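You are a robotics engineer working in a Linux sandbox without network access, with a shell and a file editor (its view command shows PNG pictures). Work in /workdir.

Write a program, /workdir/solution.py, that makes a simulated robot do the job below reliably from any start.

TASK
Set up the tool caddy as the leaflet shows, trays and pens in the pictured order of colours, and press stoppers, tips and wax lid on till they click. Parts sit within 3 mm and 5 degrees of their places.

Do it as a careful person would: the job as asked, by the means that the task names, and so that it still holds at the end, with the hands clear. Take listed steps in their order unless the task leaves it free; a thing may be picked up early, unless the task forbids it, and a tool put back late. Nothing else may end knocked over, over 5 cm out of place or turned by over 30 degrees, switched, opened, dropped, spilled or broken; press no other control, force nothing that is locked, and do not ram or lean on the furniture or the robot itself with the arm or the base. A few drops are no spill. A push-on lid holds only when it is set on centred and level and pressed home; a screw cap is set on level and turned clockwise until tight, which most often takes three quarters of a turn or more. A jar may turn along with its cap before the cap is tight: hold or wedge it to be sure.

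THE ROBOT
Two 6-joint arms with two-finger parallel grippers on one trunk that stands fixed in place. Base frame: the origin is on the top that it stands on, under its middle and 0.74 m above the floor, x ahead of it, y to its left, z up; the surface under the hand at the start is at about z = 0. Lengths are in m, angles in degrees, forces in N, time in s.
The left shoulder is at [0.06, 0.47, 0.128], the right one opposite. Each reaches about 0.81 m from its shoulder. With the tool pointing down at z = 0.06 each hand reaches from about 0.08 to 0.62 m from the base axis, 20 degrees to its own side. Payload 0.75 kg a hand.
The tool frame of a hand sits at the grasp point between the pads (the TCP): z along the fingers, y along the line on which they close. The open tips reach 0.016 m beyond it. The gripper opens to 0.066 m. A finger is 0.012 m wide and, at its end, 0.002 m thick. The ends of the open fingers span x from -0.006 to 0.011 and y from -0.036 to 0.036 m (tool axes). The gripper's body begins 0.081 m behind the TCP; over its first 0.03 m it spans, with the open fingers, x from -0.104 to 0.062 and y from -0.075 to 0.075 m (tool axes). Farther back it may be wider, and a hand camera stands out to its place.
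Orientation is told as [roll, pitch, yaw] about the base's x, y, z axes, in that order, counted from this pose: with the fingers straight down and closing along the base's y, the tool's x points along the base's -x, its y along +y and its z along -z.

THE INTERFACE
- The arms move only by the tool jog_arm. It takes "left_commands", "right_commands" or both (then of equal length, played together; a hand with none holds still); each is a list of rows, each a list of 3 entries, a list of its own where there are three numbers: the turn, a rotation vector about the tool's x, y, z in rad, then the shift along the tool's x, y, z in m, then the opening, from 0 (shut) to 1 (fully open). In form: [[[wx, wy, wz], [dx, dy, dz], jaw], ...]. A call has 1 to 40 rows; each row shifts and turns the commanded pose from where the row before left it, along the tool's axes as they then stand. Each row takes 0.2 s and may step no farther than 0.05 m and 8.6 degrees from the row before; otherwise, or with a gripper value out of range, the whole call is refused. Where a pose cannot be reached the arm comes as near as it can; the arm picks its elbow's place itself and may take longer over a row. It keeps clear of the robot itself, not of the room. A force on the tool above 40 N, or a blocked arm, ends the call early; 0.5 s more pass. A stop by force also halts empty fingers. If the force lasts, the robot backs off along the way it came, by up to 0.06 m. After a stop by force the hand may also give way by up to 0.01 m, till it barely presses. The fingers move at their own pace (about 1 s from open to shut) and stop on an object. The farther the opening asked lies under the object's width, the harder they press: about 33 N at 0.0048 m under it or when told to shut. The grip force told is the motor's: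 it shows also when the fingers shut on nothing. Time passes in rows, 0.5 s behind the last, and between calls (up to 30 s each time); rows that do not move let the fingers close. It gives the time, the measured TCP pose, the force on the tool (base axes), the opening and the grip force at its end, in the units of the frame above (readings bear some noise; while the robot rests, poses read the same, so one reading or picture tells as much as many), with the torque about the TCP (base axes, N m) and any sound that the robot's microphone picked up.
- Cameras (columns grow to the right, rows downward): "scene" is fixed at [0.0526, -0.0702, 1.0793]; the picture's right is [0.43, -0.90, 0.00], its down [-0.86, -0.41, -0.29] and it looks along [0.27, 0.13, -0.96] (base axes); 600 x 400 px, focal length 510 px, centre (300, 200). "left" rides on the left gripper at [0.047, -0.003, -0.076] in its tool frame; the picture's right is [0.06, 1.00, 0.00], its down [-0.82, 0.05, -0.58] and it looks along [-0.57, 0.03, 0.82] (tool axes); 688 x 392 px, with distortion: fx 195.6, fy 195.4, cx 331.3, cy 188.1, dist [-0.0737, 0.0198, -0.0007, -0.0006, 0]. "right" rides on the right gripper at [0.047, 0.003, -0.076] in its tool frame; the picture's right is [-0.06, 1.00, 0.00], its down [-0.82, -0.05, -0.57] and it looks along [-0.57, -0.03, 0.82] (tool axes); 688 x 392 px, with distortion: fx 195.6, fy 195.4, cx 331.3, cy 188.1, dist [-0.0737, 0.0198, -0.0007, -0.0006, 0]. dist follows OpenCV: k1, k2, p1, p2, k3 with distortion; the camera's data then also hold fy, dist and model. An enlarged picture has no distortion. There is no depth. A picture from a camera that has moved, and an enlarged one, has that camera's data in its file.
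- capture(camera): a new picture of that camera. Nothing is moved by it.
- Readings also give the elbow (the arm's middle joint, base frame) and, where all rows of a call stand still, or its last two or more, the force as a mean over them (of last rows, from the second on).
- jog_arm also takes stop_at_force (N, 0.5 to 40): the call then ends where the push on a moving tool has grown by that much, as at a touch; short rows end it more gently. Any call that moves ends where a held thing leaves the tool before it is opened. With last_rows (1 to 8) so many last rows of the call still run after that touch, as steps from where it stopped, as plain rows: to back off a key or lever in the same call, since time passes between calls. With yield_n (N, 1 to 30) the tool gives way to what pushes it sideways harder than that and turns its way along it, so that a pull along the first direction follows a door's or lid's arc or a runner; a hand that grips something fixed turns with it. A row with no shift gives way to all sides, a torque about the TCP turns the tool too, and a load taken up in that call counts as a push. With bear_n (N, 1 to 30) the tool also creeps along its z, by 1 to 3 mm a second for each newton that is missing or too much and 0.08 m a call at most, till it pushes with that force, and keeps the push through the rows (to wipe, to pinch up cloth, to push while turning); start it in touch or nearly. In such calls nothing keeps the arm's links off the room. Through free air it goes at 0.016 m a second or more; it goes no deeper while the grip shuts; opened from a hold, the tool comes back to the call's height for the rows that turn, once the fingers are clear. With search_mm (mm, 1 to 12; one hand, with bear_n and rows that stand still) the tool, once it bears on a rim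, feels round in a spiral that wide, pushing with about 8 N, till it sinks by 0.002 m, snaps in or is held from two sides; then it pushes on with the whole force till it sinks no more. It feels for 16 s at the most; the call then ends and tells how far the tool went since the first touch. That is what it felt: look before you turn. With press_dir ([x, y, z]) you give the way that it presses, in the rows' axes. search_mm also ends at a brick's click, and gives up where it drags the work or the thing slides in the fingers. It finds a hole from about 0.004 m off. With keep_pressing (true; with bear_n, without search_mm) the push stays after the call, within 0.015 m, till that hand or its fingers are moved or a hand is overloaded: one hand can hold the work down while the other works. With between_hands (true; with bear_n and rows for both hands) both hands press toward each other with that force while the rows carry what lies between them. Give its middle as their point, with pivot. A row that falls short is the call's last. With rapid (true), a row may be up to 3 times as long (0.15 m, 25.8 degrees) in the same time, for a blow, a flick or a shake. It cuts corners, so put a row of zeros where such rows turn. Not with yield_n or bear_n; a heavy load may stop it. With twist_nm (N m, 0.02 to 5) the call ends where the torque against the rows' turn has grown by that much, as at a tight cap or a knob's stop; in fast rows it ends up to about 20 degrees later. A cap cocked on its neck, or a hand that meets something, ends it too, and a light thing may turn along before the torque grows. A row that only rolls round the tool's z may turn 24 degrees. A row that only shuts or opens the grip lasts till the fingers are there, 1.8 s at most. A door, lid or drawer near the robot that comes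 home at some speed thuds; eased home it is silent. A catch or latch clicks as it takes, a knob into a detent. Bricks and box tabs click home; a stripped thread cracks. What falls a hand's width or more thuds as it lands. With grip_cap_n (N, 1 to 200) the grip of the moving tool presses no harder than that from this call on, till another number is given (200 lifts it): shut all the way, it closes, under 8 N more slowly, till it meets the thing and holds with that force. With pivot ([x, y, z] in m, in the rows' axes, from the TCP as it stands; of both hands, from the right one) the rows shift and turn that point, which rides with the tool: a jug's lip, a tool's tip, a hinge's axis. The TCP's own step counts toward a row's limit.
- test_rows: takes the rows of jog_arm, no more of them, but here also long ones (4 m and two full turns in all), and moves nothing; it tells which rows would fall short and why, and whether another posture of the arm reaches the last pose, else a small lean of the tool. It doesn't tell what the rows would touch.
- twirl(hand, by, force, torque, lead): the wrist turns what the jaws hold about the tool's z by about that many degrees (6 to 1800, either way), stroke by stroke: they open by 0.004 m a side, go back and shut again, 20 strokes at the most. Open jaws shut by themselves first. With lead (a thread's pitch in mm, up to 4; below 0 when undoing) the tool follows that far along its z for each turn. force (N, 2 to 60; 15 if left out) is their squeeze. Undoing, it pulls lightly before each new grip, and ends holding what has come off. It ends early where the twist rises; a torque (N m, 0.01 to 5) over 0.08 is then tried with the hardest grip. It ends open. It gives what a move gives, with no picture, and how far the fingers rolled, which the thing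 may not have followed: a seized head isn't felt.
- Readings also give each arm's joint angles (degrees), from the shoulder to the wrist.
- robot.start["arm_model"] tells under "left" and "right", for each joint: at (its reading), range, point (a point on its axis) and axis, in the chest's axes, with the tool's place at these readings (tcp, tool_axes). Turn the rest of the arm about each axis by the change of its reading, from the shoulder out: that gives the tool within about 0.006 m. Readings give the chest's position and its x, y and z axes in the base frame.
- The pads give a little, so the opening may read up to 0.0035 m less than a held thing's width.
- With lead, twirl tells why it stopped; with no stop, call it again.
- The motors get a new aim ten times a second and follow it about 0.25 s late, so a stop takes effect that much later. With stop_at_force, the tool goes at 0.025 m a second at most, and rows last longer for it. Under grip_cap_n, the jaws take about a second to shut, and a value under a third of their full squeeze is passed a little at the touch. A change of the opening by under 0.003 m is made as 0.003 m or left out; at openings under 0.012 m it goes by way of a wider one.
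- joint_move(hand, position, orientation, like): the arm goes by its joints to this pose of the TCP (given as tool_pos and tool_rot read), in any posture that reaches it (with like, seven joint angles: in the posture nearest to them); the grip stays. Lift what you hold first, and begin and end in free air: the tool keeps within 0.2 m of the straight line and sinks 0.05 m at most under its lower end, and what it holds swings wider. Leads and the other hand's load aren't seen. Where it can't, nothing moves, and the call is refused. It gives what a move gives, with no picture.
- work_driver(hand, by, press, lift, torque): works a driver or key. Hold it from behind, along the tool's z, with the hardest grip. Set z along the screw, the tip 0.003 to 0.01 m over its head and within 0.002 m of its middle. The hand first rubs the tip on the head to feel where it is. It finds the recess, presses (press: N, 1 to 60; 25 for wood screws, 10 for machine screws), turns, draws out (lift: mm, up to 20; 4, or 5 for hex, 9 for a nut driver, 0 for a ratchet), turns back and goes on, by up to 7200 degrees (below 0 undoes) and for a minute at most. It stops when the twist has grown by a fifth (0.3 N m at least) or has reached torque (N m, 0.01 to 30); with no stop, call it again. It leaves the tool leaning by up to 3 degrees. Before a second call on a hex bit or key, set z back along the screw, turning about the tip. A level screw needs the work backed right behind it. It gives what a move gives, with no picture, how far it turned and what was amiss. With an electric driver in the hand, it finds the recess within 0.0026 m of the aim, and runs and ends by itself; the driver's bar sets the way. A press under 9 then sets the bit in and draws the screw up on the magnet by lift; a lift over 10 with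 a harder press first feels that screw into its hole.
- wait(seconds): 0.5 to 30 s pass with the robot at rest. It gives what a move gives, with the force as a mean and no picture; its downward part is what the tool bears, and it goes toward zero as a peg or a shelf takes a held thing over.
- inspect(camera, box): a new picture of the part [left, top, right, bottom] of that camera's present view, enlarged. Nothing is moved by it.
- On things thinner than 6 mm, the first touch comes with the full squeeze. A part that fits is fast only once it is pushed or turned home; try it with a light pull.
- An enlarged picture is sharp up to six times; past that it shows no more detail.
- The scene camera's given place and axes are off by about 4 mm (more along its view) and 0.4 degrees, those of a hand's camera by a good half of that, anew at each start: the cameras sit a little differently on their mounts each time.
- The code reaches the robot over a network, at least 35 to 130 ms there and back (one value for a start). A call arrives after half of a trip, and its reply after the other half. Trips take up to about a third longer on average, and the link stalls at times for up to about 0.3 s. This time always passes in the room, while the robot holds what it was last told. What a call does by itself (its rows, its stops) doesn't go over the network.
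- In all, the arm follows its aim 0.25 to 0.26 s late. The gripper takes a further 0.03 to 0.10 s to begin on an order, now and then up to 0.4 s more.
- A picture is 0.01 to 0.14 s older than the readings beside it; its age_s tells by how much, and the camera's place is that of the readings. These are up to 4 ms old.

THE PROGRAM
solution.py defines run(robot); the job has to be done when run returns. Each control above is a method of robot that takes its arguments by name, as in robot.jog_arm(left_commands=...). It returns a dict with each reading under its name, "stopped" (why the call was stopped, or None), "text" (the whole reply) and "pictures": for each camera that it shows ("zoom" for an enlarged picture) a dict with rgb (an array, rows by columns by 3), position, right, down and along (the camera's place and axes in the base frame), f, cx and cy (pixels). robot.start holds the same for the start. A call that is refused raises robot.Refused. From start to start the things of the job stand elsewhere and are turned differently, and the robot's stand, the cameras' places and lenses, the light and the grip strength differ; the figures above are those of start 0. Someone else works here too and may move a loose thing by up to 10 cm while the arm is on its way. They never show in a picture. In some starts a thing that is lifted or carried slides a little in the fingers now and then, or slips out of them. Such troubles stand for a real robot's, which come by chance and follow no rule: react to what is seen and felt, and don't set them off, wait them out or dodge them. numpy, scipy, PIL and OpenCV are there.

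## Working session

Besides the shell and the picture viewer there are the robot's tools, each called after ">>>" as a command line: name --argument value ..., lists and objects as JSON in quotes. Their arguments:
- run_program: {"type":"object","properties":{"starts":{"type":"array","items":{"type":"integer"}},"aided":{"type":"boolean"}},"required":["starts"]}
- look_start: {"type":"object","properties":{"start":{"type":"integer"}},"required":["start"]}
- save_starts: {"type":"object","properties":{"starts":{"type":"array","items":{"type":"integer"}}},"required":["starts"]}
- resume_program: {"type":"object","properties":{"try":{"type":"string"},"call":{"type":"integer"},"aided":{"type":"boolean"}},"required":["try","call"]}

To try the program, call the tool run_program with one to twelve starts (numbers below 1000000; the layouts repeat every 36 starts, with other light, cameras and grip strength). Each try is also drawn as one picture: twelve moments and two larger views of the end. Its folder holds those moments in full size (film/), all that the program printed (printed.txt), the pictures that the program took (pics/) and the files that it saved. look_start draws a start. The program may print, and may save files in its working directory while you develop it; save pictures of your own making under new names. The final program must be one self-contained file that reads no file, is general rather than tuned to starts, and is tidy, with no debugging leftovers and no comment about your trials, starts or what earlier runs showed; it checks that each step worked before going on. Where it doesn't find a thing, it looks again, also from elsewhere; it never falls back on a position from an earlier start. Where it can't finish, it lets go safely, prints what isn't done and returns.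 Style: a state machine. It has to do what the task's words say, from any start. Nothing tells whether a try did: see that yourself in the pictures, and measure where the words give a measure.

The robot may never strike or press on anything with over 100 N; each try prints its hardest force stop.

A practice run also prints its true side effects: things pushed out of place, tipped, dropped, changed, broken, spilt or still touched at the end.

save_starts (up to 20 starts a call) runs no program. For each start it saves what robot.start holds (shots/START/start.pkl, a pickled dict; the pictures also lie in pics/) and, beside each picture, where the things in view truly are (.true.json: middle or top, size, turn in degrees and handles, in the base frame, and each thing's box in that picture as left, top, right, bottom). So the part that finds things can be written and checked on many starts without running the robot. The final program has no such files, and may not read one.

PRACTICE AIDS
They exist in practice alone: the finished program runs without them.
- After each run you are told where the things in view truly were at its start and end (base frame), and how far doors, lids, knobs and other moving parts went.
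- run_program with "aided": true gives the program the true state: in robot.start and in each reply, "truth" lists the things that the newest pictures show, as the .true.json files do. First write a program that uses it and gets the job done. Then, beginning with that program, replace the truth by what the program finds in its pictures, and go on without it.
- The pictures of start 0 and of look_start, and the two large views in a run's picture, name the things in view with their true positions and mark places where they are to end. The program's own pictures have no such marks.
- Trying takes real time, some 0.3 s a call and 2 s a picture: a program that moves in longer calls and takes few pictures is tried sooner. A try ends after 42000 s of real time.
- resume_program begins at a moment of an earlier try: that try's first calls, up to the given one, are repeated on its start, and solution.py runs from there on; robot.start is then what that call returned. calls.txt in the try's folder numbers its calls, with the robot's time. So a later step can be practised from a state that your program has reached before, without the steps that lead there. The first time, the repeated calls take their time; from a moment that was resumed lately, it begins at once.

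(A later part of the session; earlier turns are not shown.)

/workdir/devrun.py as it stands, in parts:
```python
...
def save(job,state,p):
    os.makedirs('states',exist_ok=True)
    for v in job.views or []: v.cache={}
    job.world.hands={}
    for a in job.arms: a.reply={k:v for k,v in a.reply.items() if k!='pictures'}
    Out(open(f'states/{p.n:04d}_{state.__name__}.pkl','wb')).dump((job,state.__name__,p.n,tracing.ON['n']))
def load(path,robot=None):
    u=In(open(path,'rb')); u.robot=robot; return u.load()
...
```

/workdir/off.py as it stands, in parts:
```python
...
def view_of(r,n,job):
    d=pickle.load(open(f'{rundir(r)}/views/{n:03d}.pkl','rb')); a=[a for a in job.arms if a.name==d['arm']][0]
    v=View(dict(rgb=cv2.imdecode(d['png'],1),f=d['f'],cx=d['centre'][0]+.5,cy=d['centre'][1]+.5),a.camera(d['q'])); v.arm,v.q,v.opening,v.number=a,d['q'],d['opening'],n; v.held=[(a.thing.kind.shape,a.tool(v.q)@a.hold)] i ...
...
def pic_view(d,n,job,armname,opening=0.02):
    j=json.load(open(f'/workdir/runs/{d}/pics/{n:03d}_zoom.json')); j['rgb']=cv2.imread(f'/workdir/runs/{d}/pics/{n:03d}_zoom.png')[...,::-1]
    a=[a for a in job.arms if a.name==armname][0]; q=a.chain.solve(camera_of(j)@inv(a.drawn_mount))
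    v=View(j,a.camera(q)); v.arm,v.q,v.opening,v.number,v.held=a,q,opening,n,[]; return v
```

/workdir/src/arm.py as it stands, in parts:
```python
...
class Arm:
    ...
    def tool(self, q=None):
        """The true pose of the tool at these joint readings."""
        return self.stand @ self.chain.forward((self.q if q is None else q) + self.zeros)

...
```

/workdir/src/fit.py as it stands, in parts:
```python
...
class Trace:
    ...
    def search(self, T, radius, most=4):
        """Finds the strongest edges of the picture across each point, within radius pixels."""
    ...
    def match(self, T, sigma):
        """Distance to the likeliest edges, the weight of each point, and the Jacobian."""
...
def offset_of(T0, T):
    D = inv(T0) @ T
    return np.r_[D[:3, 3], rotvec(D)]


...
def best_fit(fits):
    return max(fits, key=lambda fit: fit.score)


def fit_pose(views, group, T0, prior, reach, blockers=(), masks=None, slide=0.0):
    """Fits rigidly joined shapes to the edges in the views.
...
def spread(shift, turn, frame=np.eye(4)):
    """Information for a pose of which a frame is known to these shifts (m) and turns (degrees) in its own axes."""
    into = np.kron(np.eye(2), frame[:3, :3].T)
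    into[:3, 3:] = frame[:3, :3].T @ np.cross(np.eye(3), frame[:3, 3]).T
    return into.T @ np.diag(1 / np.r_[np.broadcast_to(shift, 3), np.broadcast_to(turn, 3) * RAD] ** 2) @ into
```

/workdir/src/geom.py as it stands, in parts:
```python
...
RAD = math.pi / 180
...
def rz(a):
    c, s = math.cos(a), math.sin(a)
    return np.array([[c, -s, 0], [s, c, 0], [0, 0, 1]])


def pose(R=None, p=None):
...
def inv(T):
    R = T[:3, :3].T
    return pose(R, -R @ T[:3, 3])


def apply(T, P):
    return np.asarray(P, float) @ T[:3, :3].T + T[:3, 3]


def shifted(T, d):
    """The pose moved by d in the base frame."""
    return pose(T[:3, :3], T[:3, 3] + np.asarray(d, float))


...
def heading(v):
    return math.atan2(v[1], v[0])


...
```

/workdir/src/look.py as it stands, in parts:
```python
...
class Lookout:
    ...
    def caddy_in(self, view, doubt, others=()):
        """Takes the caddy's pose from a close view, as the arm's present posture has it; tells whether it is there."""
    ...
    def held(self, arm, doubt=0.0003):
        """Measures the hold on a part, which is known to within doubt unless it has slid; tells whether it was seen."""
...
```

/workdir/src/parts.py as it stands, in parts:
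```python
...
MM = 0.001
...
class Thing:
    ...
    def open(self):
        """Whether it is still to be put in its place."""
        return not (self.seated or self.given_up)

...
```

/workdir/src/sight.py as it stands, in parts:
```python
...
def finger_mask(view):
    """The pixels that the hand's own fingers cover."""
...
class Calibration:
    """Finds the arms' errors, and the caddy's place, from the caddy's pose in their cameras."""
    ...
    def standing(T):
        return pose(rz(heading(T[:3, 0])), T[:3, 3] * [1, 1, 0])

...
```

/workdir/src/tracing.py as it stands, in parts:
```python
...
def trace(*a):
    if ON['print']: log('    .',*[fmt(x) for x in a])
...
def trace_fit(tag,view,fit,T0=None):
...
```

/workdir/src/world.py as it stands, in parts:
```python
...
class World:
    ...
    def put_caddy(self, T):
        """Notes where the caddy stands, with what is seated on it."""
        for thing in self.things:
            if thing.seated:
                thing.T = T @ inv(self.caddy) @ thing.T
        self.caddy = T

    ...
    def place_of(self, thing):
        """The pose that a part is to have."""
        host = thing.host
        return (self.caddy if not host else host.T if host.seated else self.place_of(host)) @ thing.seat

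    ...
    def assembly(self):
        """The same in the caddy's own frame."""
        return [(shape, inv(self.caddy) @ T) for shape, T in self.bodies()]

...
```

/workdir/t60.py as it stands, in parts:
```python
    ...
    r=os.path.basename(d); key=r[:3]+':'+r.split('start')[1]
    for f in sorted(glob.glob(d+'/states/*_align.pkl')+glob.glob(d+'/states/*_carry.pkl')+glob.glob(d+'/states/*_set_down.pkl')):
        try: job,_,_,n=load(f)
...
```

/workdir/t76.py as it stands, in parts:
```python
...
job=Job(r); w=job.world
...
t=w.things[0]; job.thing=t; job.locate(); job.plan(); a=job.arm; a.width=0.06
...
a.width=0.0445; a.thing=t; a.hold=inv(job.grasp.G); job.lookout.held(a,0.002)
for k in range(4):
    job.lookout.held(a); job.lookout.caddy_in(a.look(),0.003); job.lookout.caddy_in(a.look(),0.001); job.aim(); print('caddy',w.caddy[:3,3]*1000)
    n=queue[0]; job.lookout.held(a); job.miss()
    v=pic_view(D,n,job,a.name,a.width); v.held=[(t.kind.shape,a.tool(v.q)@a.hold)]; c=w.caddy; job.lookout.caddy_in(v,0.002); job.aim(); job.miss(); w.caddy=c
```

```bash
cd /workdir && sed -n '/^def fit_caddy/,/^def find_leaflet/p' src/*.py | head -150; sed -n '/^class Calibration/,$p' src/sight.py | head -90; sed -n '/^def fit_pose/,/^def /p' src/fit.py
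```

```text
def fit_caddy(view, group, guess, doubt, mask):
    """The caddy's pose as one view shows it, from a guess that may be off by doubt (m)."""
    loose = spread(0.03, 6)
    fit = fit_pose([view], group, guess, loose, min(doubt, 0.012), masks=[mask], slide=doubt)
    return fit_pose([view], group, fit.T, loose, 0.004, masks=[mask])


def seek_caddy(view, group, near, mask):
    """The best fit of the caddy anywhere within 0.12 m of a pose."""
    guess = caddy_guess([view], near[:2, 3] - 0.12, near[:2, 3] + 0.12)[1]
    guess = guess @ pose(rz(math.pi * (guess[:3, 0] @ near[:3, 0] < 0)))
    best = Fit(guess)
    for turn in (0, 180, 5, 185, -5, 175):
        best = best_fit([best, fit_caddy(view, group, guess @ pose(rz(turn * RAD)), 0.025, mask)])
        if best.score > 0.8:
            break
    return best


class Calibration:
    """Finds the arms' errors, and the caddy's place, from the caddy's pose in their cameras."""

    def __init__(self, arms):
        self.arms, self.sightings, self.places = arms, [], []

    def begin(self, T):
        """Starts a new place of the caddy."""
        self.places.append(self.standing(T))

    @staticmethod
    def standing(T):
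        return pose(rz(heading(T[:3, 0])), T[:3, 3] * [1, 1, 0])

    @property
    def caddy(self):
        return self.places[-1]

    def moved(self, view, fit):
        """Whether a fit shows the caddy farther from its place than the arm's errors explain."""
        known = sum(s[0] is view.arm for s in self.sightings)
        return gap(fit.T, self.caddy)[0] > (0.07, 0.04, 0.02, 0.012)[min(known, 3)]

    def add(self, view, fit):
        doubt = np.linalg.inv(fit.information + spread(0.03, 6))
        self.sightings.append((view.arm, view.q, inv(view.pose) @ fit.T, doubt, len(self.places) - 1))
        for _ in range(3 if len(self.sightings) < 12 else 1):
            self.improve()

    def improve(self):
        size = len(Arm.SPREAD)
        prior = 1 / np.r_[Arm.SPREAD, Arm.SPREAD, np.full(3 * len(self.places), 1.0)] ** 2
        H = np.diag(prior)
        g = -prior * np.r_[self.arms[0].errors, self.arms[1].errors, np.zeros(3 * len(self.places))]
        for arm, q, seen, doubt, number in self.sightings:
            caddy, camera = self.places[number], arm.camera(q)
            axes, points, _ = arm.chain.frames(q + arm.zeros)
            turns = np.vstack([np.eye(3), axes @ arm.stand[:3, :3].T, camera[:3, :3].T])
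            about = np.vstack([apply(arm.stand, [arm.chain.shoulder] * 3 + list(points)), [camera[:3, 3]] * 3])
            swing = np.c_[np.cross(turns, caddy[:3, 3] - about), turns]
            motions = np.vstack([np.eye(3, 6), swing[:9], np.c_[camera[:3, :3].T, np.zeros((3, 3))], swing[9:]])
            into = np.kron(np.eye(2), caddy[:3, :3].T)
            J = np.zeros((6, len(g)))
            first = size * self.arms.index(arm)
            J[:, first:first + size] = into @ motions.T
            J[:, 2 * size + 3 * number:][:, :3] = -into[:, [0, 1, 5]]
            joints = J[:, first + 6:first + 12]
            miss = offset_of(caddy, camera @ seen)
            W = np.linalg.inv(doubt + joints @ joints.T * (0.04 * RAD) ** 2)
            W /= 1 + (miss @ W @ miss / 30 if len(self.sightings) > 8 else 0)
            H += J.T @ W @ J
            g -= J.T @ W @ miss
        step = np.linalg.solve(H, g)
        for k, arm in enumerate(self.arms):
            arm.calibrate(arm.errors + step[k * size:(k + 1) * size])
        self.places = [shifted(T @ pose(rz(turn)), [x, y, 0])
                       for T, (x, y, turn) in zip(self.places, step[2 * size:].reshape(-1, 3))]


# -------------------------------------------------------------- the leaflet

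# The leaflet's frame lies in the middle of its lower edge: x to the reader's right, y up the sheet.
SHEET = np.array([0.42, 0.297])
SHEET_LEAN = rz(-90 * RAD) @ rx(60 * RAD)
# Printed areas, in mm from the top left corner, with their darkness.
INK = [(0.5, [(12, 6), (187, 6), (187, 26), (12, 26)]), (1.0, [(14, 90), (32, 56), (104, 80), (88, 112)]),
       (0.6, [(114, 88), (132, 58), (204, 80), (186, 112)]), (0.5, [(214, 88), (232, 58), (304, 80), (286, 112)]),
       (0.4, [(311, 64), (382, 92), (372, 117), (311, 117)]), (0.4, [(10, 162), (81, 182), (74, 203), (10, 203)]),
       (0.5, [(125, 181), (136, 162), (193, 176), (182, 201)]), (0.5, [(226, 181), (236, 162), (291, 176), (280, 201)]),
       (1.0, [(64, 265), (80, 237), (154, 258), (139, 286)]), (1.0, [(254, 220), (362, 220), (362, 286), (254, 286)])]
TRAYS_DRAWN = [[(u, v) for u in range(c - 5, c + 6) for v in range(254, 276, 2)] for c in (268, 294, 320, 346)]
PENS_DRAWN = [[(u + j, v + k) for j in range(-4, 5) for k in range(-4, 5)]
              for u, v in ((90, 225), (106, 230), (122, 235))]


def on_sheet(uv):
    return level((np.asarray(uv, float) * MM - [SHEET[0] / 2, SHEET[1]]) * [1, -1], 0)


def sheet_picture(views, T, cell, border):
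    """The views laid on the leaflet's plane, the right way up, with a border (mm) round the sheet."""
    plane = T @ pose(rx(math.pi), on_sheet([-np.asarray(border)])[0])
    shape = tuple(((SHEET + 2 * MM * np.asarray(border)) / cell).astype(int)[::-1])
    return flatten(views, plane, shape, cell)


def ink_contrast(image, seen, cell):
    """Darkness against the surroundings, so that shadows don't count."""
    seen = seen.astype(np.float32)
    dark = -np.log(image.mean(2) + 0.05) * seen
    blur = lambda a: cv2.GaussianBlur(a, (0, 0), 0.03 / cell)
    return np.clip(dark - blur(dark) / (blur(seen) + 1e-3), -0.4, 0.6) * seen


def ink_stencil(cell):
    fine = np.zeros((297, 420), np.float32)
    for darkness, corners in INK:
        cv2.fillConvexPoly(fine, np.array(corners), darkness)
    stencil = cv2.resize(fine, None, fx=MM / cell, fy=MM / cell, interpolation=cv2.INTER_AREA)
    return stencil - cv2.GaussianBlur(stencil, (0, 0), 0.03 / cell)


def match_sheet(views, T, cell, border):
    """Slides the leaflet's print over the plane of T: the correlation and the pose at the best place."""
    stencil = ink_stencil(cell)
    contrast = ink_contrast(*sheet_picture(views, T, cell, border), cell)
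    power = cv2.matchTemplate(contrast ** 2, np.ones_like(stencil), cv2.TM_CCORR) + 0.004 * stencil.size
    _, score, _, place = cv2.minMaxLoc(cv2.matchTemplate(contrast, stencil, cv2.TM_CCORR) / np.sqrt(power))
    slide = np.array(place) * cell - np.asarray(border) * MM
    return score / np.linalg.norm(stencil), T @ pose(None, [slide[0], -slide[1], 0])


def find_leaflet(views):
class Calibration:
    """Finds the arms' errors, and the caddy's place, from the caddy's pose in their cameras."""

    def __init__(self, arms):
        self.arms, self.sightings, self.places = arms, [], []

    def begin(self, T):
        """Starts a new place of the caddy."""
        self.places.append(self.standing(T))

    @staticmethod
    def standing(T):
        return pose(rz(heading(T[:3, 0])), T[:3, 3] * [1, 1, 0])

    @property
    def caddy(self):
        return self.places[-1]

    def moved(self, view, fit):
        """Whether a fit shows the caddy farther from its place than the arm's errors explain."""
        known = sum(s[0] is view.arm for s in self.sightings)
        return gap(fit.T, self.caddy)[0] > (0.07, 0.04, 0.02, 0.012)[min(known, 3)]

    def add(self, view, fit):
        doubt = np.linalg.inv(fit.information + spread(0.03, 6))
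        self.sightings.append((view.arm, view.q, inv(view.pose) @ fit.T, doubt, len(self.places) - 1))
        for _ in range(3 if len(self.sightings) < 12 else 1):
            self.improve()

    def improve(self):
        size = len(Arm.SPREAD)
        prior = 1 / np.r_[Arm.SPREAD, Arm.SPREAD, np.full(3 * len(self.places), 1.0)] ** 2
        H = np.diag(prior)
        g = -prior * np.r_[self.arms[0].errors, self.arms[1].errors, np.zeros(3 * len(self.places))]
        for arm, q, seen, doubt, number in self.sightings:
            caddy, camera = self.places[number], arm.camera(q)
            axes, points, _ = arm.chain.frames(q + arm.zeros)
            turns = np.vstack([np.eye(3), axes @ arm.stand[:3, :3].T, camera[:3, :3].T])
            about = np.vstack([apply(arm.stand, [arm.chain.shoulder] * 3 + list(points)), [camera[:3, 3]] * 3])
            swing = np.c_[np.cross(turns, caddy[:3, 3] - about), turns]
            motions = np.vstack([np.eye(3, 6), swing[:9], np.c_[camera[:3, :3].T, np.zeros((3, 3))], swing[9:]])
            into = np.kron(np.eye(2), caddy[:3, :3].T)
            J = np.zeros((6, len(g)))
            first = size * self.arms.index(arm)
            J[:, first:first + size] = into @ motions.T
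            J[:, 2 * size + 3 * number:][:, :3] = -into[:, [0, 1, 5]]
            joints = J[:, first + 6:first + 12]
            miss = offset_of(caddy, camera @ seen)
            W = np.linalg.inv(doubt + joints @ joints.T * (0.04 * RAD) ** 2)
            W /= 1 + (miss @ W @ miss / 30 if len(self.sightings) > 8 else 0)
            H += J.T @ W @ J
            g -= J.T @ W @ miss
        step = np.linalg.solve(H, g)
        for k, arm in enumerate(self.arms):
            arm.calibrate(arm.errors + step[k * size:(k + 1) * size])
        self.places = [shifted(T @ pose(rz(turn)), [x, y, 0])
                       for T, (x, y, turn) in zip(self.places, step[2 * size:].reshape(-1, 3))]


# -------------------------------------------------------------- the leaflet

# The leaflet's frame lies in the middle of its lower edge: x to the reader's right, y up the sheet.
SHEET = np.array([0.42, 0.297])
SHEET_LEAN = rz(-90 * RAD) @ rx(60 * RAD)
# Printed areas, in mm from the top left corner, with their darkness.
INK = [(0.5, [(12, 6), (187, 6), (187, 26), (12, 26)]), (1.0, [(14, 90), (32, 56), (104, 80), (88, 112)]),
       (0.6, [(114, 88), (132, 58), (204, 80), (186, 112)]), (0.5, [(214, 88), (232, 58), (304, 80), (286, 112)]),
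       (0.4, [(311, 64), (382, 92), (372, 117), (311, 117)]), (0.4, [(10, 162), (81, 182), (74, 203), (10, 203)]),
       (0.5, [(125, 181), (136, 162), (193, 176), (182, 201)]), (0.5, [(226, 181), (236, 162), (291, 176), (280, 201)]),
       (1.0, [(64, 265), (80, 237), (154, 258), (139, 286)]), (1.0, [(254, 220), (362, 220), (362, 286), (254, 286)])]
TRAYS_DRAWN = [[(u, v) for u in range(c - 5, c + 6) for v in range(254, 276, 2)] for c in (268, 294, 320, 346)]
PENS_DRAWN = [[(u + j, v + k) for j in range(-4, 5) for k in range(-4, 5)]
              for u, v in ((90, 225), (106, 230), (122, 235))]


def on_sheet(uv):
    return level((np.asarray(uv, float) * MM - [SHEET[0] / 2, SHEET[1]]) * [1, -1], 0)


def sheet_picture(views, T, cell, border):
    """The views laid on the leaflet's plane, the right way up, with a border (mm) round the sheet."""
    plane = T @ pose(rx(math.pi), on_sheet([-np.asarray(border)])[0])
    shape = tuple(((SHEET + 2 * MM * np.asarray(border)) / cell).astype(int)[::-1])
    return flatten(views, plane, shape, cell)


def ink_contrast(image, seen, cell):
    """Darkness against the surroundings, so that shadows don't count."""
    seen = seen.astype(np.float32)
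    dark = -np.log(image.mean(2) + 0.05) * seen
def fit_pose(views, group, T0, prior, reach, blockers=(), masks=None, slide=0.0):
    """Fits rigidly joined shapes to the edges in the views.

    prior is the 6 x 6 information about the pose (shift, then turn, in its own axes),
    reach how far (m) an edge may lie from its guess, slide how far the whole may.
    """
    masks = masks or [None] * len(views)
    T = T0

    def visible():
        found = [Trace(v, T, group, blockers, m) for v, m in zip(views, masks)]
        return [t for t in found if len(t) >= 12]

    traces = visible()
    if traces and slide:
        first = traces[0]
        shift = first.best_shift(T, max(4.0, slide * first.scale))
        _, normal = first.lines(T)
        first.search(T, 2)
        J = first.match(T, 1.0)[2]
        H = J.T @ J / len(J) * 4 + prior + np.diag([0, 0, 0, 1e5, 1e5, 1e5])
        T = nudged(T, np.linalg.solve(H, J.T @ (normal @ shift) / len(J) * 4))
        traces = visible()
    H = np.zeros((6, 6))
    for stage, share in enumerate((1.0, 0.45, 0.0)):
        if stage == 2:
            traces = visible()
        if not traces:
            return Fit(T0)
        radii = [float(np.clip(reach * share * t.scale, 3.0, 40.0)) for t in traces]
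        for t, radius in zip(traces, radii):
            t.search(T, radius)
        for narrowing in (0.55, 0.55, 0.45, 0.45, 0.35, 0.3, 0.25, 0.25):
            H, g = np.zeros((6, 6)), np.zeros(6)
            for t, radius in zip(traces, radii):
                sigma = max(0.8, radius * narrowing)
                miss, weight, J = t.match(T, sigma)
                weight = weight * min(1.0, 40 / len(t)) / (0.5 * sigma) ** 2
                H += (J.T * weight) @ J
                g += J.T @ (weight * miss)
            T = nudged(T, np.linalg.solve(H + prior, g - prior @ offset_of(T0, T)))
    weights = [t.match(T, 1.0)[1].sum() * 1.3 / t.weight.sum() for t in traces]
    return Fit(T, float(np.average(weights, weights=[len(t) for t in traces])), H, traces)


def freed(information, roll):
```

```bash
cd /workdir && python - <<'E'
s=open('t76.py').read()
s=s[:s.index("for k in range(4):")]+'''
job.lookout.held(a)
print('places',[(T[:3,3]*1000,heading(T[:3,0])/RAD) for T in job.lookout.calibration.places])
out=[]
for n in (102,103):
    v=pic_view(D,n,job,a.name,a.width); v.held=[(t.kind.shape,a.tool(v.q)@a.hold)]
    fs=[]
    for dy in (-12,-8,-4,0,4,8,12):
        g=shifted(w.caddy,[0,dy*MM,0]); f=fit_pose([v],w.assembly(),g,spread([.003,.003,.0008],[.25,.25,1.5]),0.005,v.held,[finger_mask(v)]); fs.append(f)
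        print(n,dy,round(f.score,2),offset_of(w.caddy,f.T)*[1000,1000,1000,57,57,57])
    for slide in (0.006,0.012):
        f=fit_pose([v],w.assembly(),w.caddy,spread([.006,.006,.0008],[.25,.25,3]),0.005,v.held,[finger_mask(v)],slide=slide); print('slide',slide,round(f.score,2),offset_of(w.caddy,f.T)*[1000,1000,1000,57,57,57])
    f=fit_pose([v],w.assembly(),w.caddy,spread(.03,6),0.008,v.held,[finger_mask(v)],slide=0.008); print('free',round(f.score,2),offset_of(w.caddy,f.T)*[1000,1000,1000,57,57,57])
    v.number=n; trace_fit('a',v,fs[3],w.caddy); trace_fit('b',v,best_fit(fs),w.caddy)
'''
open('t77.py','w').write(s)
E
python t77.py 2>&1 | tail -26; python - <<'E'
import cv2,glob,numpy as np
fs=sorted(glob.glob('/workdir/runs/000_start0/fits/*')); fs=[f for f in fs if '/084' in f or '/082' in f or '/102' in f]; print(fs)
ims=[cv2.resize(cv2.imread(f),(900,513)) for f in fs]
cv2.imwrite('/workdir/v/a.png',np.vstack([np.hstack(ims[:2]),np.hstack(ims[2:4])]))
E
```

```text
    . fit 101_held-green-tray 0.95 [0.0 0.0 0.0][-0.0 -0.1 -0.0]
places [(array([252.3595, 197.131 ,   0.    ]), 0.9805926351199734), (array([303.4096, 230.0959,   0.    ]), -1.01252531280782)]
102 -12 0.96 [-0.9069 -9.2825 -0.2649 -0.0027 -0.0466  1.3207]
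102 -8 0.96 [-0.9051 -9.283  -0.2644 -0.0014 -0.0474  1.319 ]
102 -4 0.72 [-0.1285 -5.7654 -1.655  -0.9758 -0.3596  0.7139]
102 0 0.68 [-1.1385  1.1289 -0.305   0.004  -0.0651  1.3179]
102 4 0.6 [-0.8359  3.476  -0.0444 -0.1698  0.0996  0.5635]
102 8 0.62 [-1.1148  6.8629 -0.1196  0.0595  0.0103  1.042 ]
102 12 0.58 [-0.8836 12.7167 -0.4189 -0.1296 -0.0412  0.7615]
slide 0.006 0.68 [-1.1503  1.1402 -0.2704  0.0342 -0.064   1.323 ]
slide 0.012 0.68 [-1.153   1.1445 -0.2603  0.0404 -0.0571  1.322 ]
free 0.64 [ 1.5805  1.3954 -4.6016 -2.3046 -1.101   0.27  ]
    . fit 102_a 0.68 [-1.1 1.1 -0.3][0.0 -0.1 1.3]
    . fit 102_b 0.96 [-1.1 -9.3 -0.3][-0.0 -0.0 1.3]
103 -12 0.89 [-0.9078 -9.1652 -0.1774 -0.1791 -0.2058  1.3889]
103 -8 0.89 [-0.8832 -8.7754 -0.5167 -0.1416 -0.0487  1.3101]
103 -4 0.87 [-1.0094 -5.1583 -0.3643 -0.2533 -0.1645  1.4035]
103 0 0.85 [-1.1234  1.7766 -0.3923 -0.2112 -0.1651  1.3407]
103 4 0.74 [-0.4872  5.7868 -1.344  -0.5916 -0.1206  0.6575]
103 8 0.72 [-1.358   9.0351 -0.283   0.008  -0.0596  1.3398]
103 12 0.42 [ 0.0941 15.116  -1.1179  0.1056 -0.0623 -0.0086]
slide 0.006 0.88 [-1.1629  1.7643 -0.4026 -0.2288 -0.1471  1.3774]
slide 0.012 0.37 [-8.5137  5.948  -1.4254  0.0778 -0.16    0.6518]
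free 0.69 [-1.5168  2.7945  0.6358  0.5457 -0.1695  1.6242]
    . fit 103_a 0.85 [-1.1 1.8 -0.4][-0.2 -0.2 1.3]
    . fit 103_b 0.89 [-1.0 -8.8 -0.5][-0.1 -0.0 1.3]
['/workdir/runs/000_start0/fits/082_calibrate.jpg', '/workdir/runs/000_start0/fits/084_calibrate.jpg', '/workdir/runs/000_start0/fits/102_a.jpg', '/workdir/runs/000_start0/fits/102_b.jpg']
```

View /workdir/v/a.png

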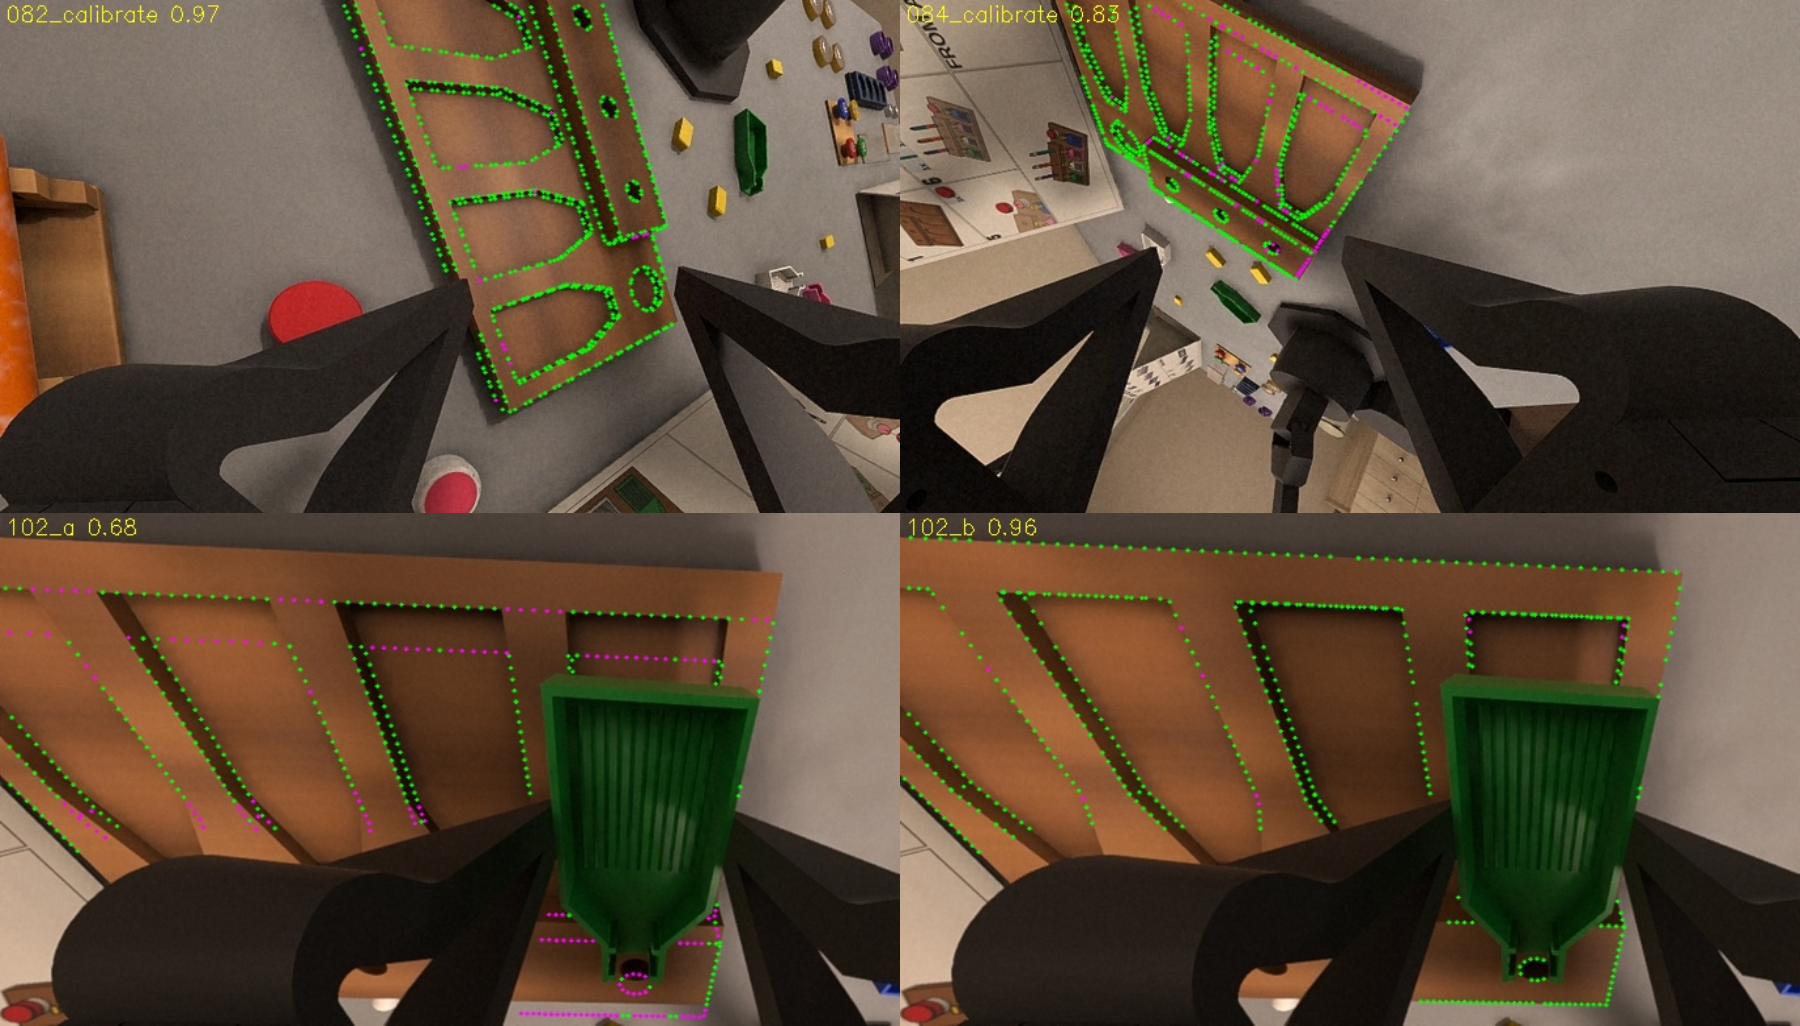

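```bash
cd /workdir && ls -d runs/*/views | wc -l; ls -d runs/*/views | sed 's/runs\///; s/\/views//' | tr '\n' ' ' | cut -c1-2500; cat > t78.py <<'E'
import glob,re,collections,numpy as np
S=collections.defaultdict(list)
for f in sorted(glob.glob('/workdir/runs/0[4-7]*/trace.txt')):
    st=None;k=0;name=''
    for l in open(f):
        m=re.match(r'\[\d+ t=\S+ cpu=\S+ (\w+) ?(.*)',l)
        if m: st=m[1];k=0; name=m[2] or name; continue
        m=re.search(r'fit \d+_caddy (\S+)',l)
        if m:
            kind=next((x for x in ('stopper','tip','lid','tray','pen','pot') if x in name),'')
            S[(st,k if st=='align' else 0,kind if st!='review' else '')].append(float(m[1])); k+=1
for k,v in sorted(S.items()): print(k,len(v),np.percentile(v,[0,1,5,25,50]).round(2),'<.8:',round(np.mean(np.array(v)<.8),3))
E
python t78.py
```

```text
117
023_start0 024_start0 025_start0 026_start0 027_start1 027_start2 028_start3 028_start4 028_start5 028_start6 030_start13 030_start29 030_start3 030_start4 030_start5 030_start6 031_start10 031_start11 031_start12 031_start14 031_start15 031_start16 031_start17 031_start18 031_start19 031_start20 031_start8 031_start9 032_start18 032_start21 032_start22 032_start23 032_start24 032_start25 032_start26 032_start27 032_start28 032_start30 032_start31 032_start32 033_start0 033_start1 033_start2 033_start26 033_start33 033_start34 033_start35 033_start39 033_start40 033_start41 033_start42 033_start7 034_start7 035_start7 037_start108 037_start109 037_start122 037_start129 038_start217 038_start220 038_start229 038_start234 038_start246 038_start249 040_start1082 040_start1341 040_start1415 041_start1082 041_start1341 042_start1415 043_start1415 044_start1415 046_start2028 046_start2065 048_start2065 051_start2065 052_start2472 052_start2509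 052_start2546 052_start2583 052_start2620 052_start2657 052_start2694 052_start2731 052_start2768 052_start2805 052_start2842 052_start2879 054_start2546 055_start3024 055_start3061 055_start3098 055_start3135 056_start2472 057_start2472 058_start3172 058_start3209 058_start3246 058_start3283 058_start3320 058_start3357 058_start3394 058_start3431 058_start3468 058_start3505 058_start3542 058_start3579 062_start3320 063_start3320 064_start3320 070_start3320 075_start6428 075_start6613 076_start6464 076_start6724 076_start6761 076_start6798 
('align', 0, '') 2 [0.91 0.91 0.91 0.92 0.93] <.8: 0.0
('align', 0, 'lid') 42 [0.81 0.81 0.82 0.86 0.89] <.8: 0.0
('align', 0, 'pen') 121 [0.77 0.8  0.84 0.88 0.9 ] <.8: 0.017
('align', 0, 'pot') 41 [0.76 0.77 0.78 0.85 0.87] <.8: 0.098
('align', 0, 'stopper') 167 [0.82 0.85 0.89 0.93 0.95] <.8: 0.0
('align', 0, 'tip') 125 [0.78 0.79 0.83 0.87 0.89] <.8: 0.016
('align', 0, 'tray') 164 [0.85 0.87 0.89 0.92 0.94] <.8: 0.0
('align', 1, '') 2 [0.86 0.86 0.86 0.86 0.87] <.8: 0.0
('align', 1, 'lid') 42 [0.74 0.74 0.76 0.82 0.85] <.8: 0.214
('align', 1, 'pen') 121 [0.68 0.7  0.76 0.84 0.88] <.8: 0.124
('align', 1, 'pot') 41 [0.75 0.75 0.77 0.83 0.86] <.8: 0.122
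('align', 1, 'stopper') 167 [0.75 0.77 0.84 0.88 0.92] <.8: 0.03
('align', 1, 'tip') 125 [0.75 0.76 0.78 0.85 0.87] <.8: 0.088
('align', 1, 'tray') 164 [0.72 0.75 0.81 0.88 0.92] <.8: 0.024
('check', 0, 'lid') 51 [0.69 0.72 0.76 0.84 0.86] <.8: 0.098
('check', 0, 'pen') 127 [0.77 0.79 0.8  0.86 0.88] <.8: 0.031
('check', 0, 'pot') 42 [0.77 0.77 0.78 0.85 0.88] <.8: 0.095
('check', 0, 'stopper') 182 [0.72 0.75 0.8  0.86 0.89] <.8: 0.033
('check', 0, 'tip') 168 [0.77 0.78 0.8  0.85 0.87] <.8: 0.036
('check', 0, 'tray') 169 [0.85 0.87 0.88 0.91 0.94] <.8: 0.0
('review', 0, '') 108 [0.7  0.7  0.78 0.87 0.89] <.8: 0.093
```

```bash
cd /workdir && cat > t79.py <<'E'
from off import *
import sys,collections
rng=np.random.default_rng(int(sys.argv[1])); rows=[]
for d in sorted(glob.glob('/workdir/runs/07[56]_*'))[int(sys.argv[1])::2]:
    r=f"{int(os.path.basename(d)[:3])}:{d.split('start')[1]}"
    for f in sorted(glob.glob(d+'/states/*_align.pkl')):
        job,_,_,n=load(f); w=job.world; L=job.lookout
        try: wide,close=view_of(r,n+2,job),view_of(r,n+3,job)
        except Exception: continue
        if not L.caddy_in(wide,0.003): continue
        true=w.caddy
        for k in range(8):
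            size=rng.uniform(0.004,0.03) if k<5 else rng.uniform(0.03,0.1); a=rng.uniform(0,6.3)
            if k==0: size,a=rng.uniform(0.006,0.014),rng.choice([1.57,-1.57])+rng.normal(0,.2)
            g=Calibration.standing(true)@pose(rz(rng.normal(0,1.5)*RAD),[size*np.cos(a),size*np.sin(a),0]); w.put_caddy(g)
            t0=time.process_time()
            if hasattr(L,'seat_in'): ok=L.seat_in(wide,close)
            else: s1=L.caddy_in(wide,0.003); s2=L.caddy_in(close,0.001); ok=s1 or s2
            err=np.linalg.norm((w.place_of(job.thing)-true@inv(w.caddy)@w.place_of(job.thing))[:3,3])
            rows.append((job.thing.kind.name,'y' if k==0 else 'near' if k<5 else 'far','rejected' if not ok else 'right' if err<0.0015 else f'WRONG{int(s1)}{int(s2)}',time.process_time()-t0))
for key in ('y','near','far'): print(key,sorted(collections.Counter(r[2] for r in rows if r[1]==key).items()))
print('time',np.mean([r[3] for r in rows]))
E
time (python t79.py 0 > a.txt 2>&1 & python t79.py 1 > b.txt 2>&1; wait); cat a.txt b.txt
```

```text
y [('WRONG01', 4), ('WRONG10', 11), ('WRONG11', 14), ('rejected', 20), ('right', 1)]
near [('WRONG01', 10), ('WRONG10', 24), ('WRONG11', 16), ('rejected', 144), ('right', 6)]
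far [('WRONG01', 6), ('WRONG10', 13), ('WRONG11', 2), ('rejected', 129)]
time 0.03638882333499999
y [('WRONG01', 1), ('WRONG10', 7), ('WRONG11', 8), ('rejected', 34), ('right', 2)]
near [('WRONG01', 4), ('WRONG10', 9), ('WRONG11', 18), ('rejected', 166), ('right', 11)]
far [('WRONG01', 8), ('WRONG10', 3), ('WRONG11', 1), ('rejected', 144)]
time 0.03612417328605767
real	0m17.367s
user	0m33.733s
sys	0m0.210s
```

```bash
cd /workdir && cat > t80.py <<'E'
from off import *
import sys,collections
rng=np.random.default_rng(int(sys.argv[1])); rows=[]
def fit(w,v,g,doubt): return fit_pose([v],w.assembly(),Calibration.standing(g),spread([doubt,doubt,.0008],[.25,.25,doubt*500]),doubt+.002,v.held,[finger_mask(v)])
for d in sorted(glob.glob('/workdir/runs/07[56]_*')+glob.glob('/workdir/runs/058_*'))[int(sys.argv[1])::2]:
    r=f"{int(os.path.basename(d)[:3])}:{d.split('start')[1]}"
    for f in sorted(glob.glob(d+'/states/*_align.pkl')):
        try:
            job,_,_,n=load(f); w=job.world; L=job.lookout
            wide,close=view_of(r,n+2,job),view_of(r,n+3,job)
        except Exception: continue
        f0=fit(w,wide,w.caddy,.003); true=f0.T; seat=(inv(w.caddy)@w.place_of(job.thing))[:3,3]; nb=len(w.assembly())
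        if f0.score<0.74: continue
        for k in range(14):
            size=rng.uniform(0.004,0.03) if k<7 else rng.uniform(0.03,0.1); a=rng.uniform(0,6.3)
            if k==0: size,a=rng.uniform(0.006,0.014),rng.choice([1.57,-1.57])+rng.normal(0,.2)
            if k==1: size,a=0.064,rng.choice([0,3.1416])
            g=Calibration.standing(true)@pose(rz(rng.normal(0,1.5)*RAD),[size*np.cos(a),size*np.sin(a),0])
            f1=fit(w,wide,g,.003); e=apply(inv(true)@f1.T,seat)-seat
            rows.append((nb,k,f0.score,f1.score,*e*1000,fit(w,close,f1.T,.001).score))
np.save(f'/workdir/t80_{sys.argv[1]}.npy',np.array(rows))
E
time (python t80.py 0 > a.txt 2>&1 & python t80.py 1 > b.txt 2>&1; wait); cat a.txt b.txt; python - <<'E'
import numpy as np
np.set_printoptions(precision=2,suppress=True,linewidth=200)
A=np.vstack([np.load(f'/workdir/t80_{k}.npy') for k in (0,1)]); wrong=np.linalg.norm(A[:,4:7],axis=1)>1.5
print(len(A),wrong.mean())
for name,sel in (('y',A[:,1]==0),('pocket',A[:,1]==1),('near',(A[:,1]>1)&(A[:,1]<7)),('far',A[:,1]>=7)):
    print(name,[(t,round(float(np.mean(wrong[sel]&(A[sel,3]>t))),3)) for t in (.62,.66,.7,.74,.78,.8,.84)])
B=A[wrong&(A[:,3]>.74)]; print(len(B)); print(B[np.argsort(-B[:,3])][:30])
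print('true',np.percentile(A[:,2],[0,1,2,5,10,50]))
for nb in range(1,17): print(nb,A[A[:,0]==nb,2].min().round(2),A[(A[:,0]==nb)&wrong,3].max().round(2),end=' | ')
E
```

```text
4200 0.9883333333333333
y [(0.62, 0.457), (0.66, 0.253), (0.7, 0.107), (0.74, 0.047), (0.78, 0.013), (0.8, 0.0), (0.84, 0.0)]
pocket [(0.62, 0.703), (0.66, 0.56), (0.7, 0.443), (0.74, 0.287), (0.78, 0.173), (0.8, 0.127), (0.84, 0.057)]
near [(0.62, 0.238), (0.66, 0.127), (0.7, 0.063), (0.74, 0.028), (0.78, 0.011), (0.8, 0.005), (0.84, 0.0)]
far [(0.62, 0.079), (0.66, 0.035), (0.7, 0.014), (0.74, 0.007), (0.78, 0.002), (0.8, 0.002), (0.84, 0.001)]
156
[[ 11.     1.     0.9    0.94  64.43  -0.08   0.55   0.62]
 [  1.     1.     0.98   0.92 -63.97   0.02  -0.02   0.94]
 [ 12.     1.     0.93   0.92  64.27  -0.21  -0.76   0.87]
 [ 11.     1.     0.96   0.88  59.9    0.2    0.27   0.6 ]
 [ 12.    12.     0.93   0.88  84.77  -0.32  -0.67   0.64]
 [ 11.     1.     0.91   0.88 -63.96   0.04   0.67   0.69]
 [ 12.     1.     0.93   0.87 -63.77  -0.09  -0.17   0.76]
 [ 12.     1.     0.88   0.87  64.18  -0.11  -0.19   0.84]
 [  1.     7.     0.96   0.86  63.83  -0.02   0.16   0.88]
 [  4.     1.     0.98   0.86 -64.29   0.02  -0.16   0.32]
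 [ 11.     1.     0.93   0.86  64.63  -0.12  -1.09   0.25]
 [ 12.     1.     0.92   0.86 -64.19  -0.36  -0.5    0.68]
 [ 11.     1.     0.89   0.86  64.06   0.04   0.17   0.48]
 [ 13.     1.     0.89   0.86  63.8    0.17   1.07   0.78]
 [ 11.     1.     0.91   0.85 -64.63  -0.04  -1.28   0.71]
 [ 11.     1.     0.92   0.85 -64.23  -0.19   0.21   0.67]
 [  4.     1.     0.9    0.85  63.64   0.1   -0.79   0.71]
 [ 11.     1.     0.94   0.85 -63.97  -0.98   0.85   0.62]
 [  4.     1.     0.94   0.84 -63.71  -1.18   0.08   0.73]
 [  2.     5.     0.96   0.84   0.11   3.37   0.2    0.76]
 [  2.     1.     0.96   0.84  63.64  -0.03   0.39   0.81]
 [ 12.    11.     0.93   0.84  38.48  12.88  -0.38   0.53]
 [  3.     1.     0.95   0.84  64.22  -0.    -0.4    0.91]
 [ 14.     1.     0.9    0.84  64.45  -0.1   -0.33   0.73]
 [ 11.     6.     0.96   0.83  13.74   1.07  -0.37   0.69]
 [  5.     6.     0.96   0.83   0.83   1.3   -1.78   0.91]
 [ 11.     1.     0.93   0.83 -64.07   0.03   1.74   0.74]
 [ 13.     1.     0.85   0.83 -63.59   0.4    0.95   0.43]
 [  3.     1.     0.94   0.83  64.15  -0.01  -0.26   0.94]
 [  6.     1.     0.93   0.83  63.87   0.21   0.3    0.72]]
true [0.78 0.81 0.82 0.85 0.87 0.92]
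1 0.9 0.92 | 2 0.89 0.84 | 3 0.87 0.84 | 4 0.84 0.86 | 5 0.89 0.83 | 6 0.87 0.83 | 7 0.86 0.78 | 8 0.82 0.79 | 9 0.79 0.82 | 10 0.82 0.82 | 11 0.87 0.94 | 12 0.84 0.92 | 13 0.84 0.86 | 14 0.78 0.84 | 15 0.79 0.78 | 16 0.82 0.81 | 
real	1m18.394s
user	2m33.189s
sys	0m0.580s
```

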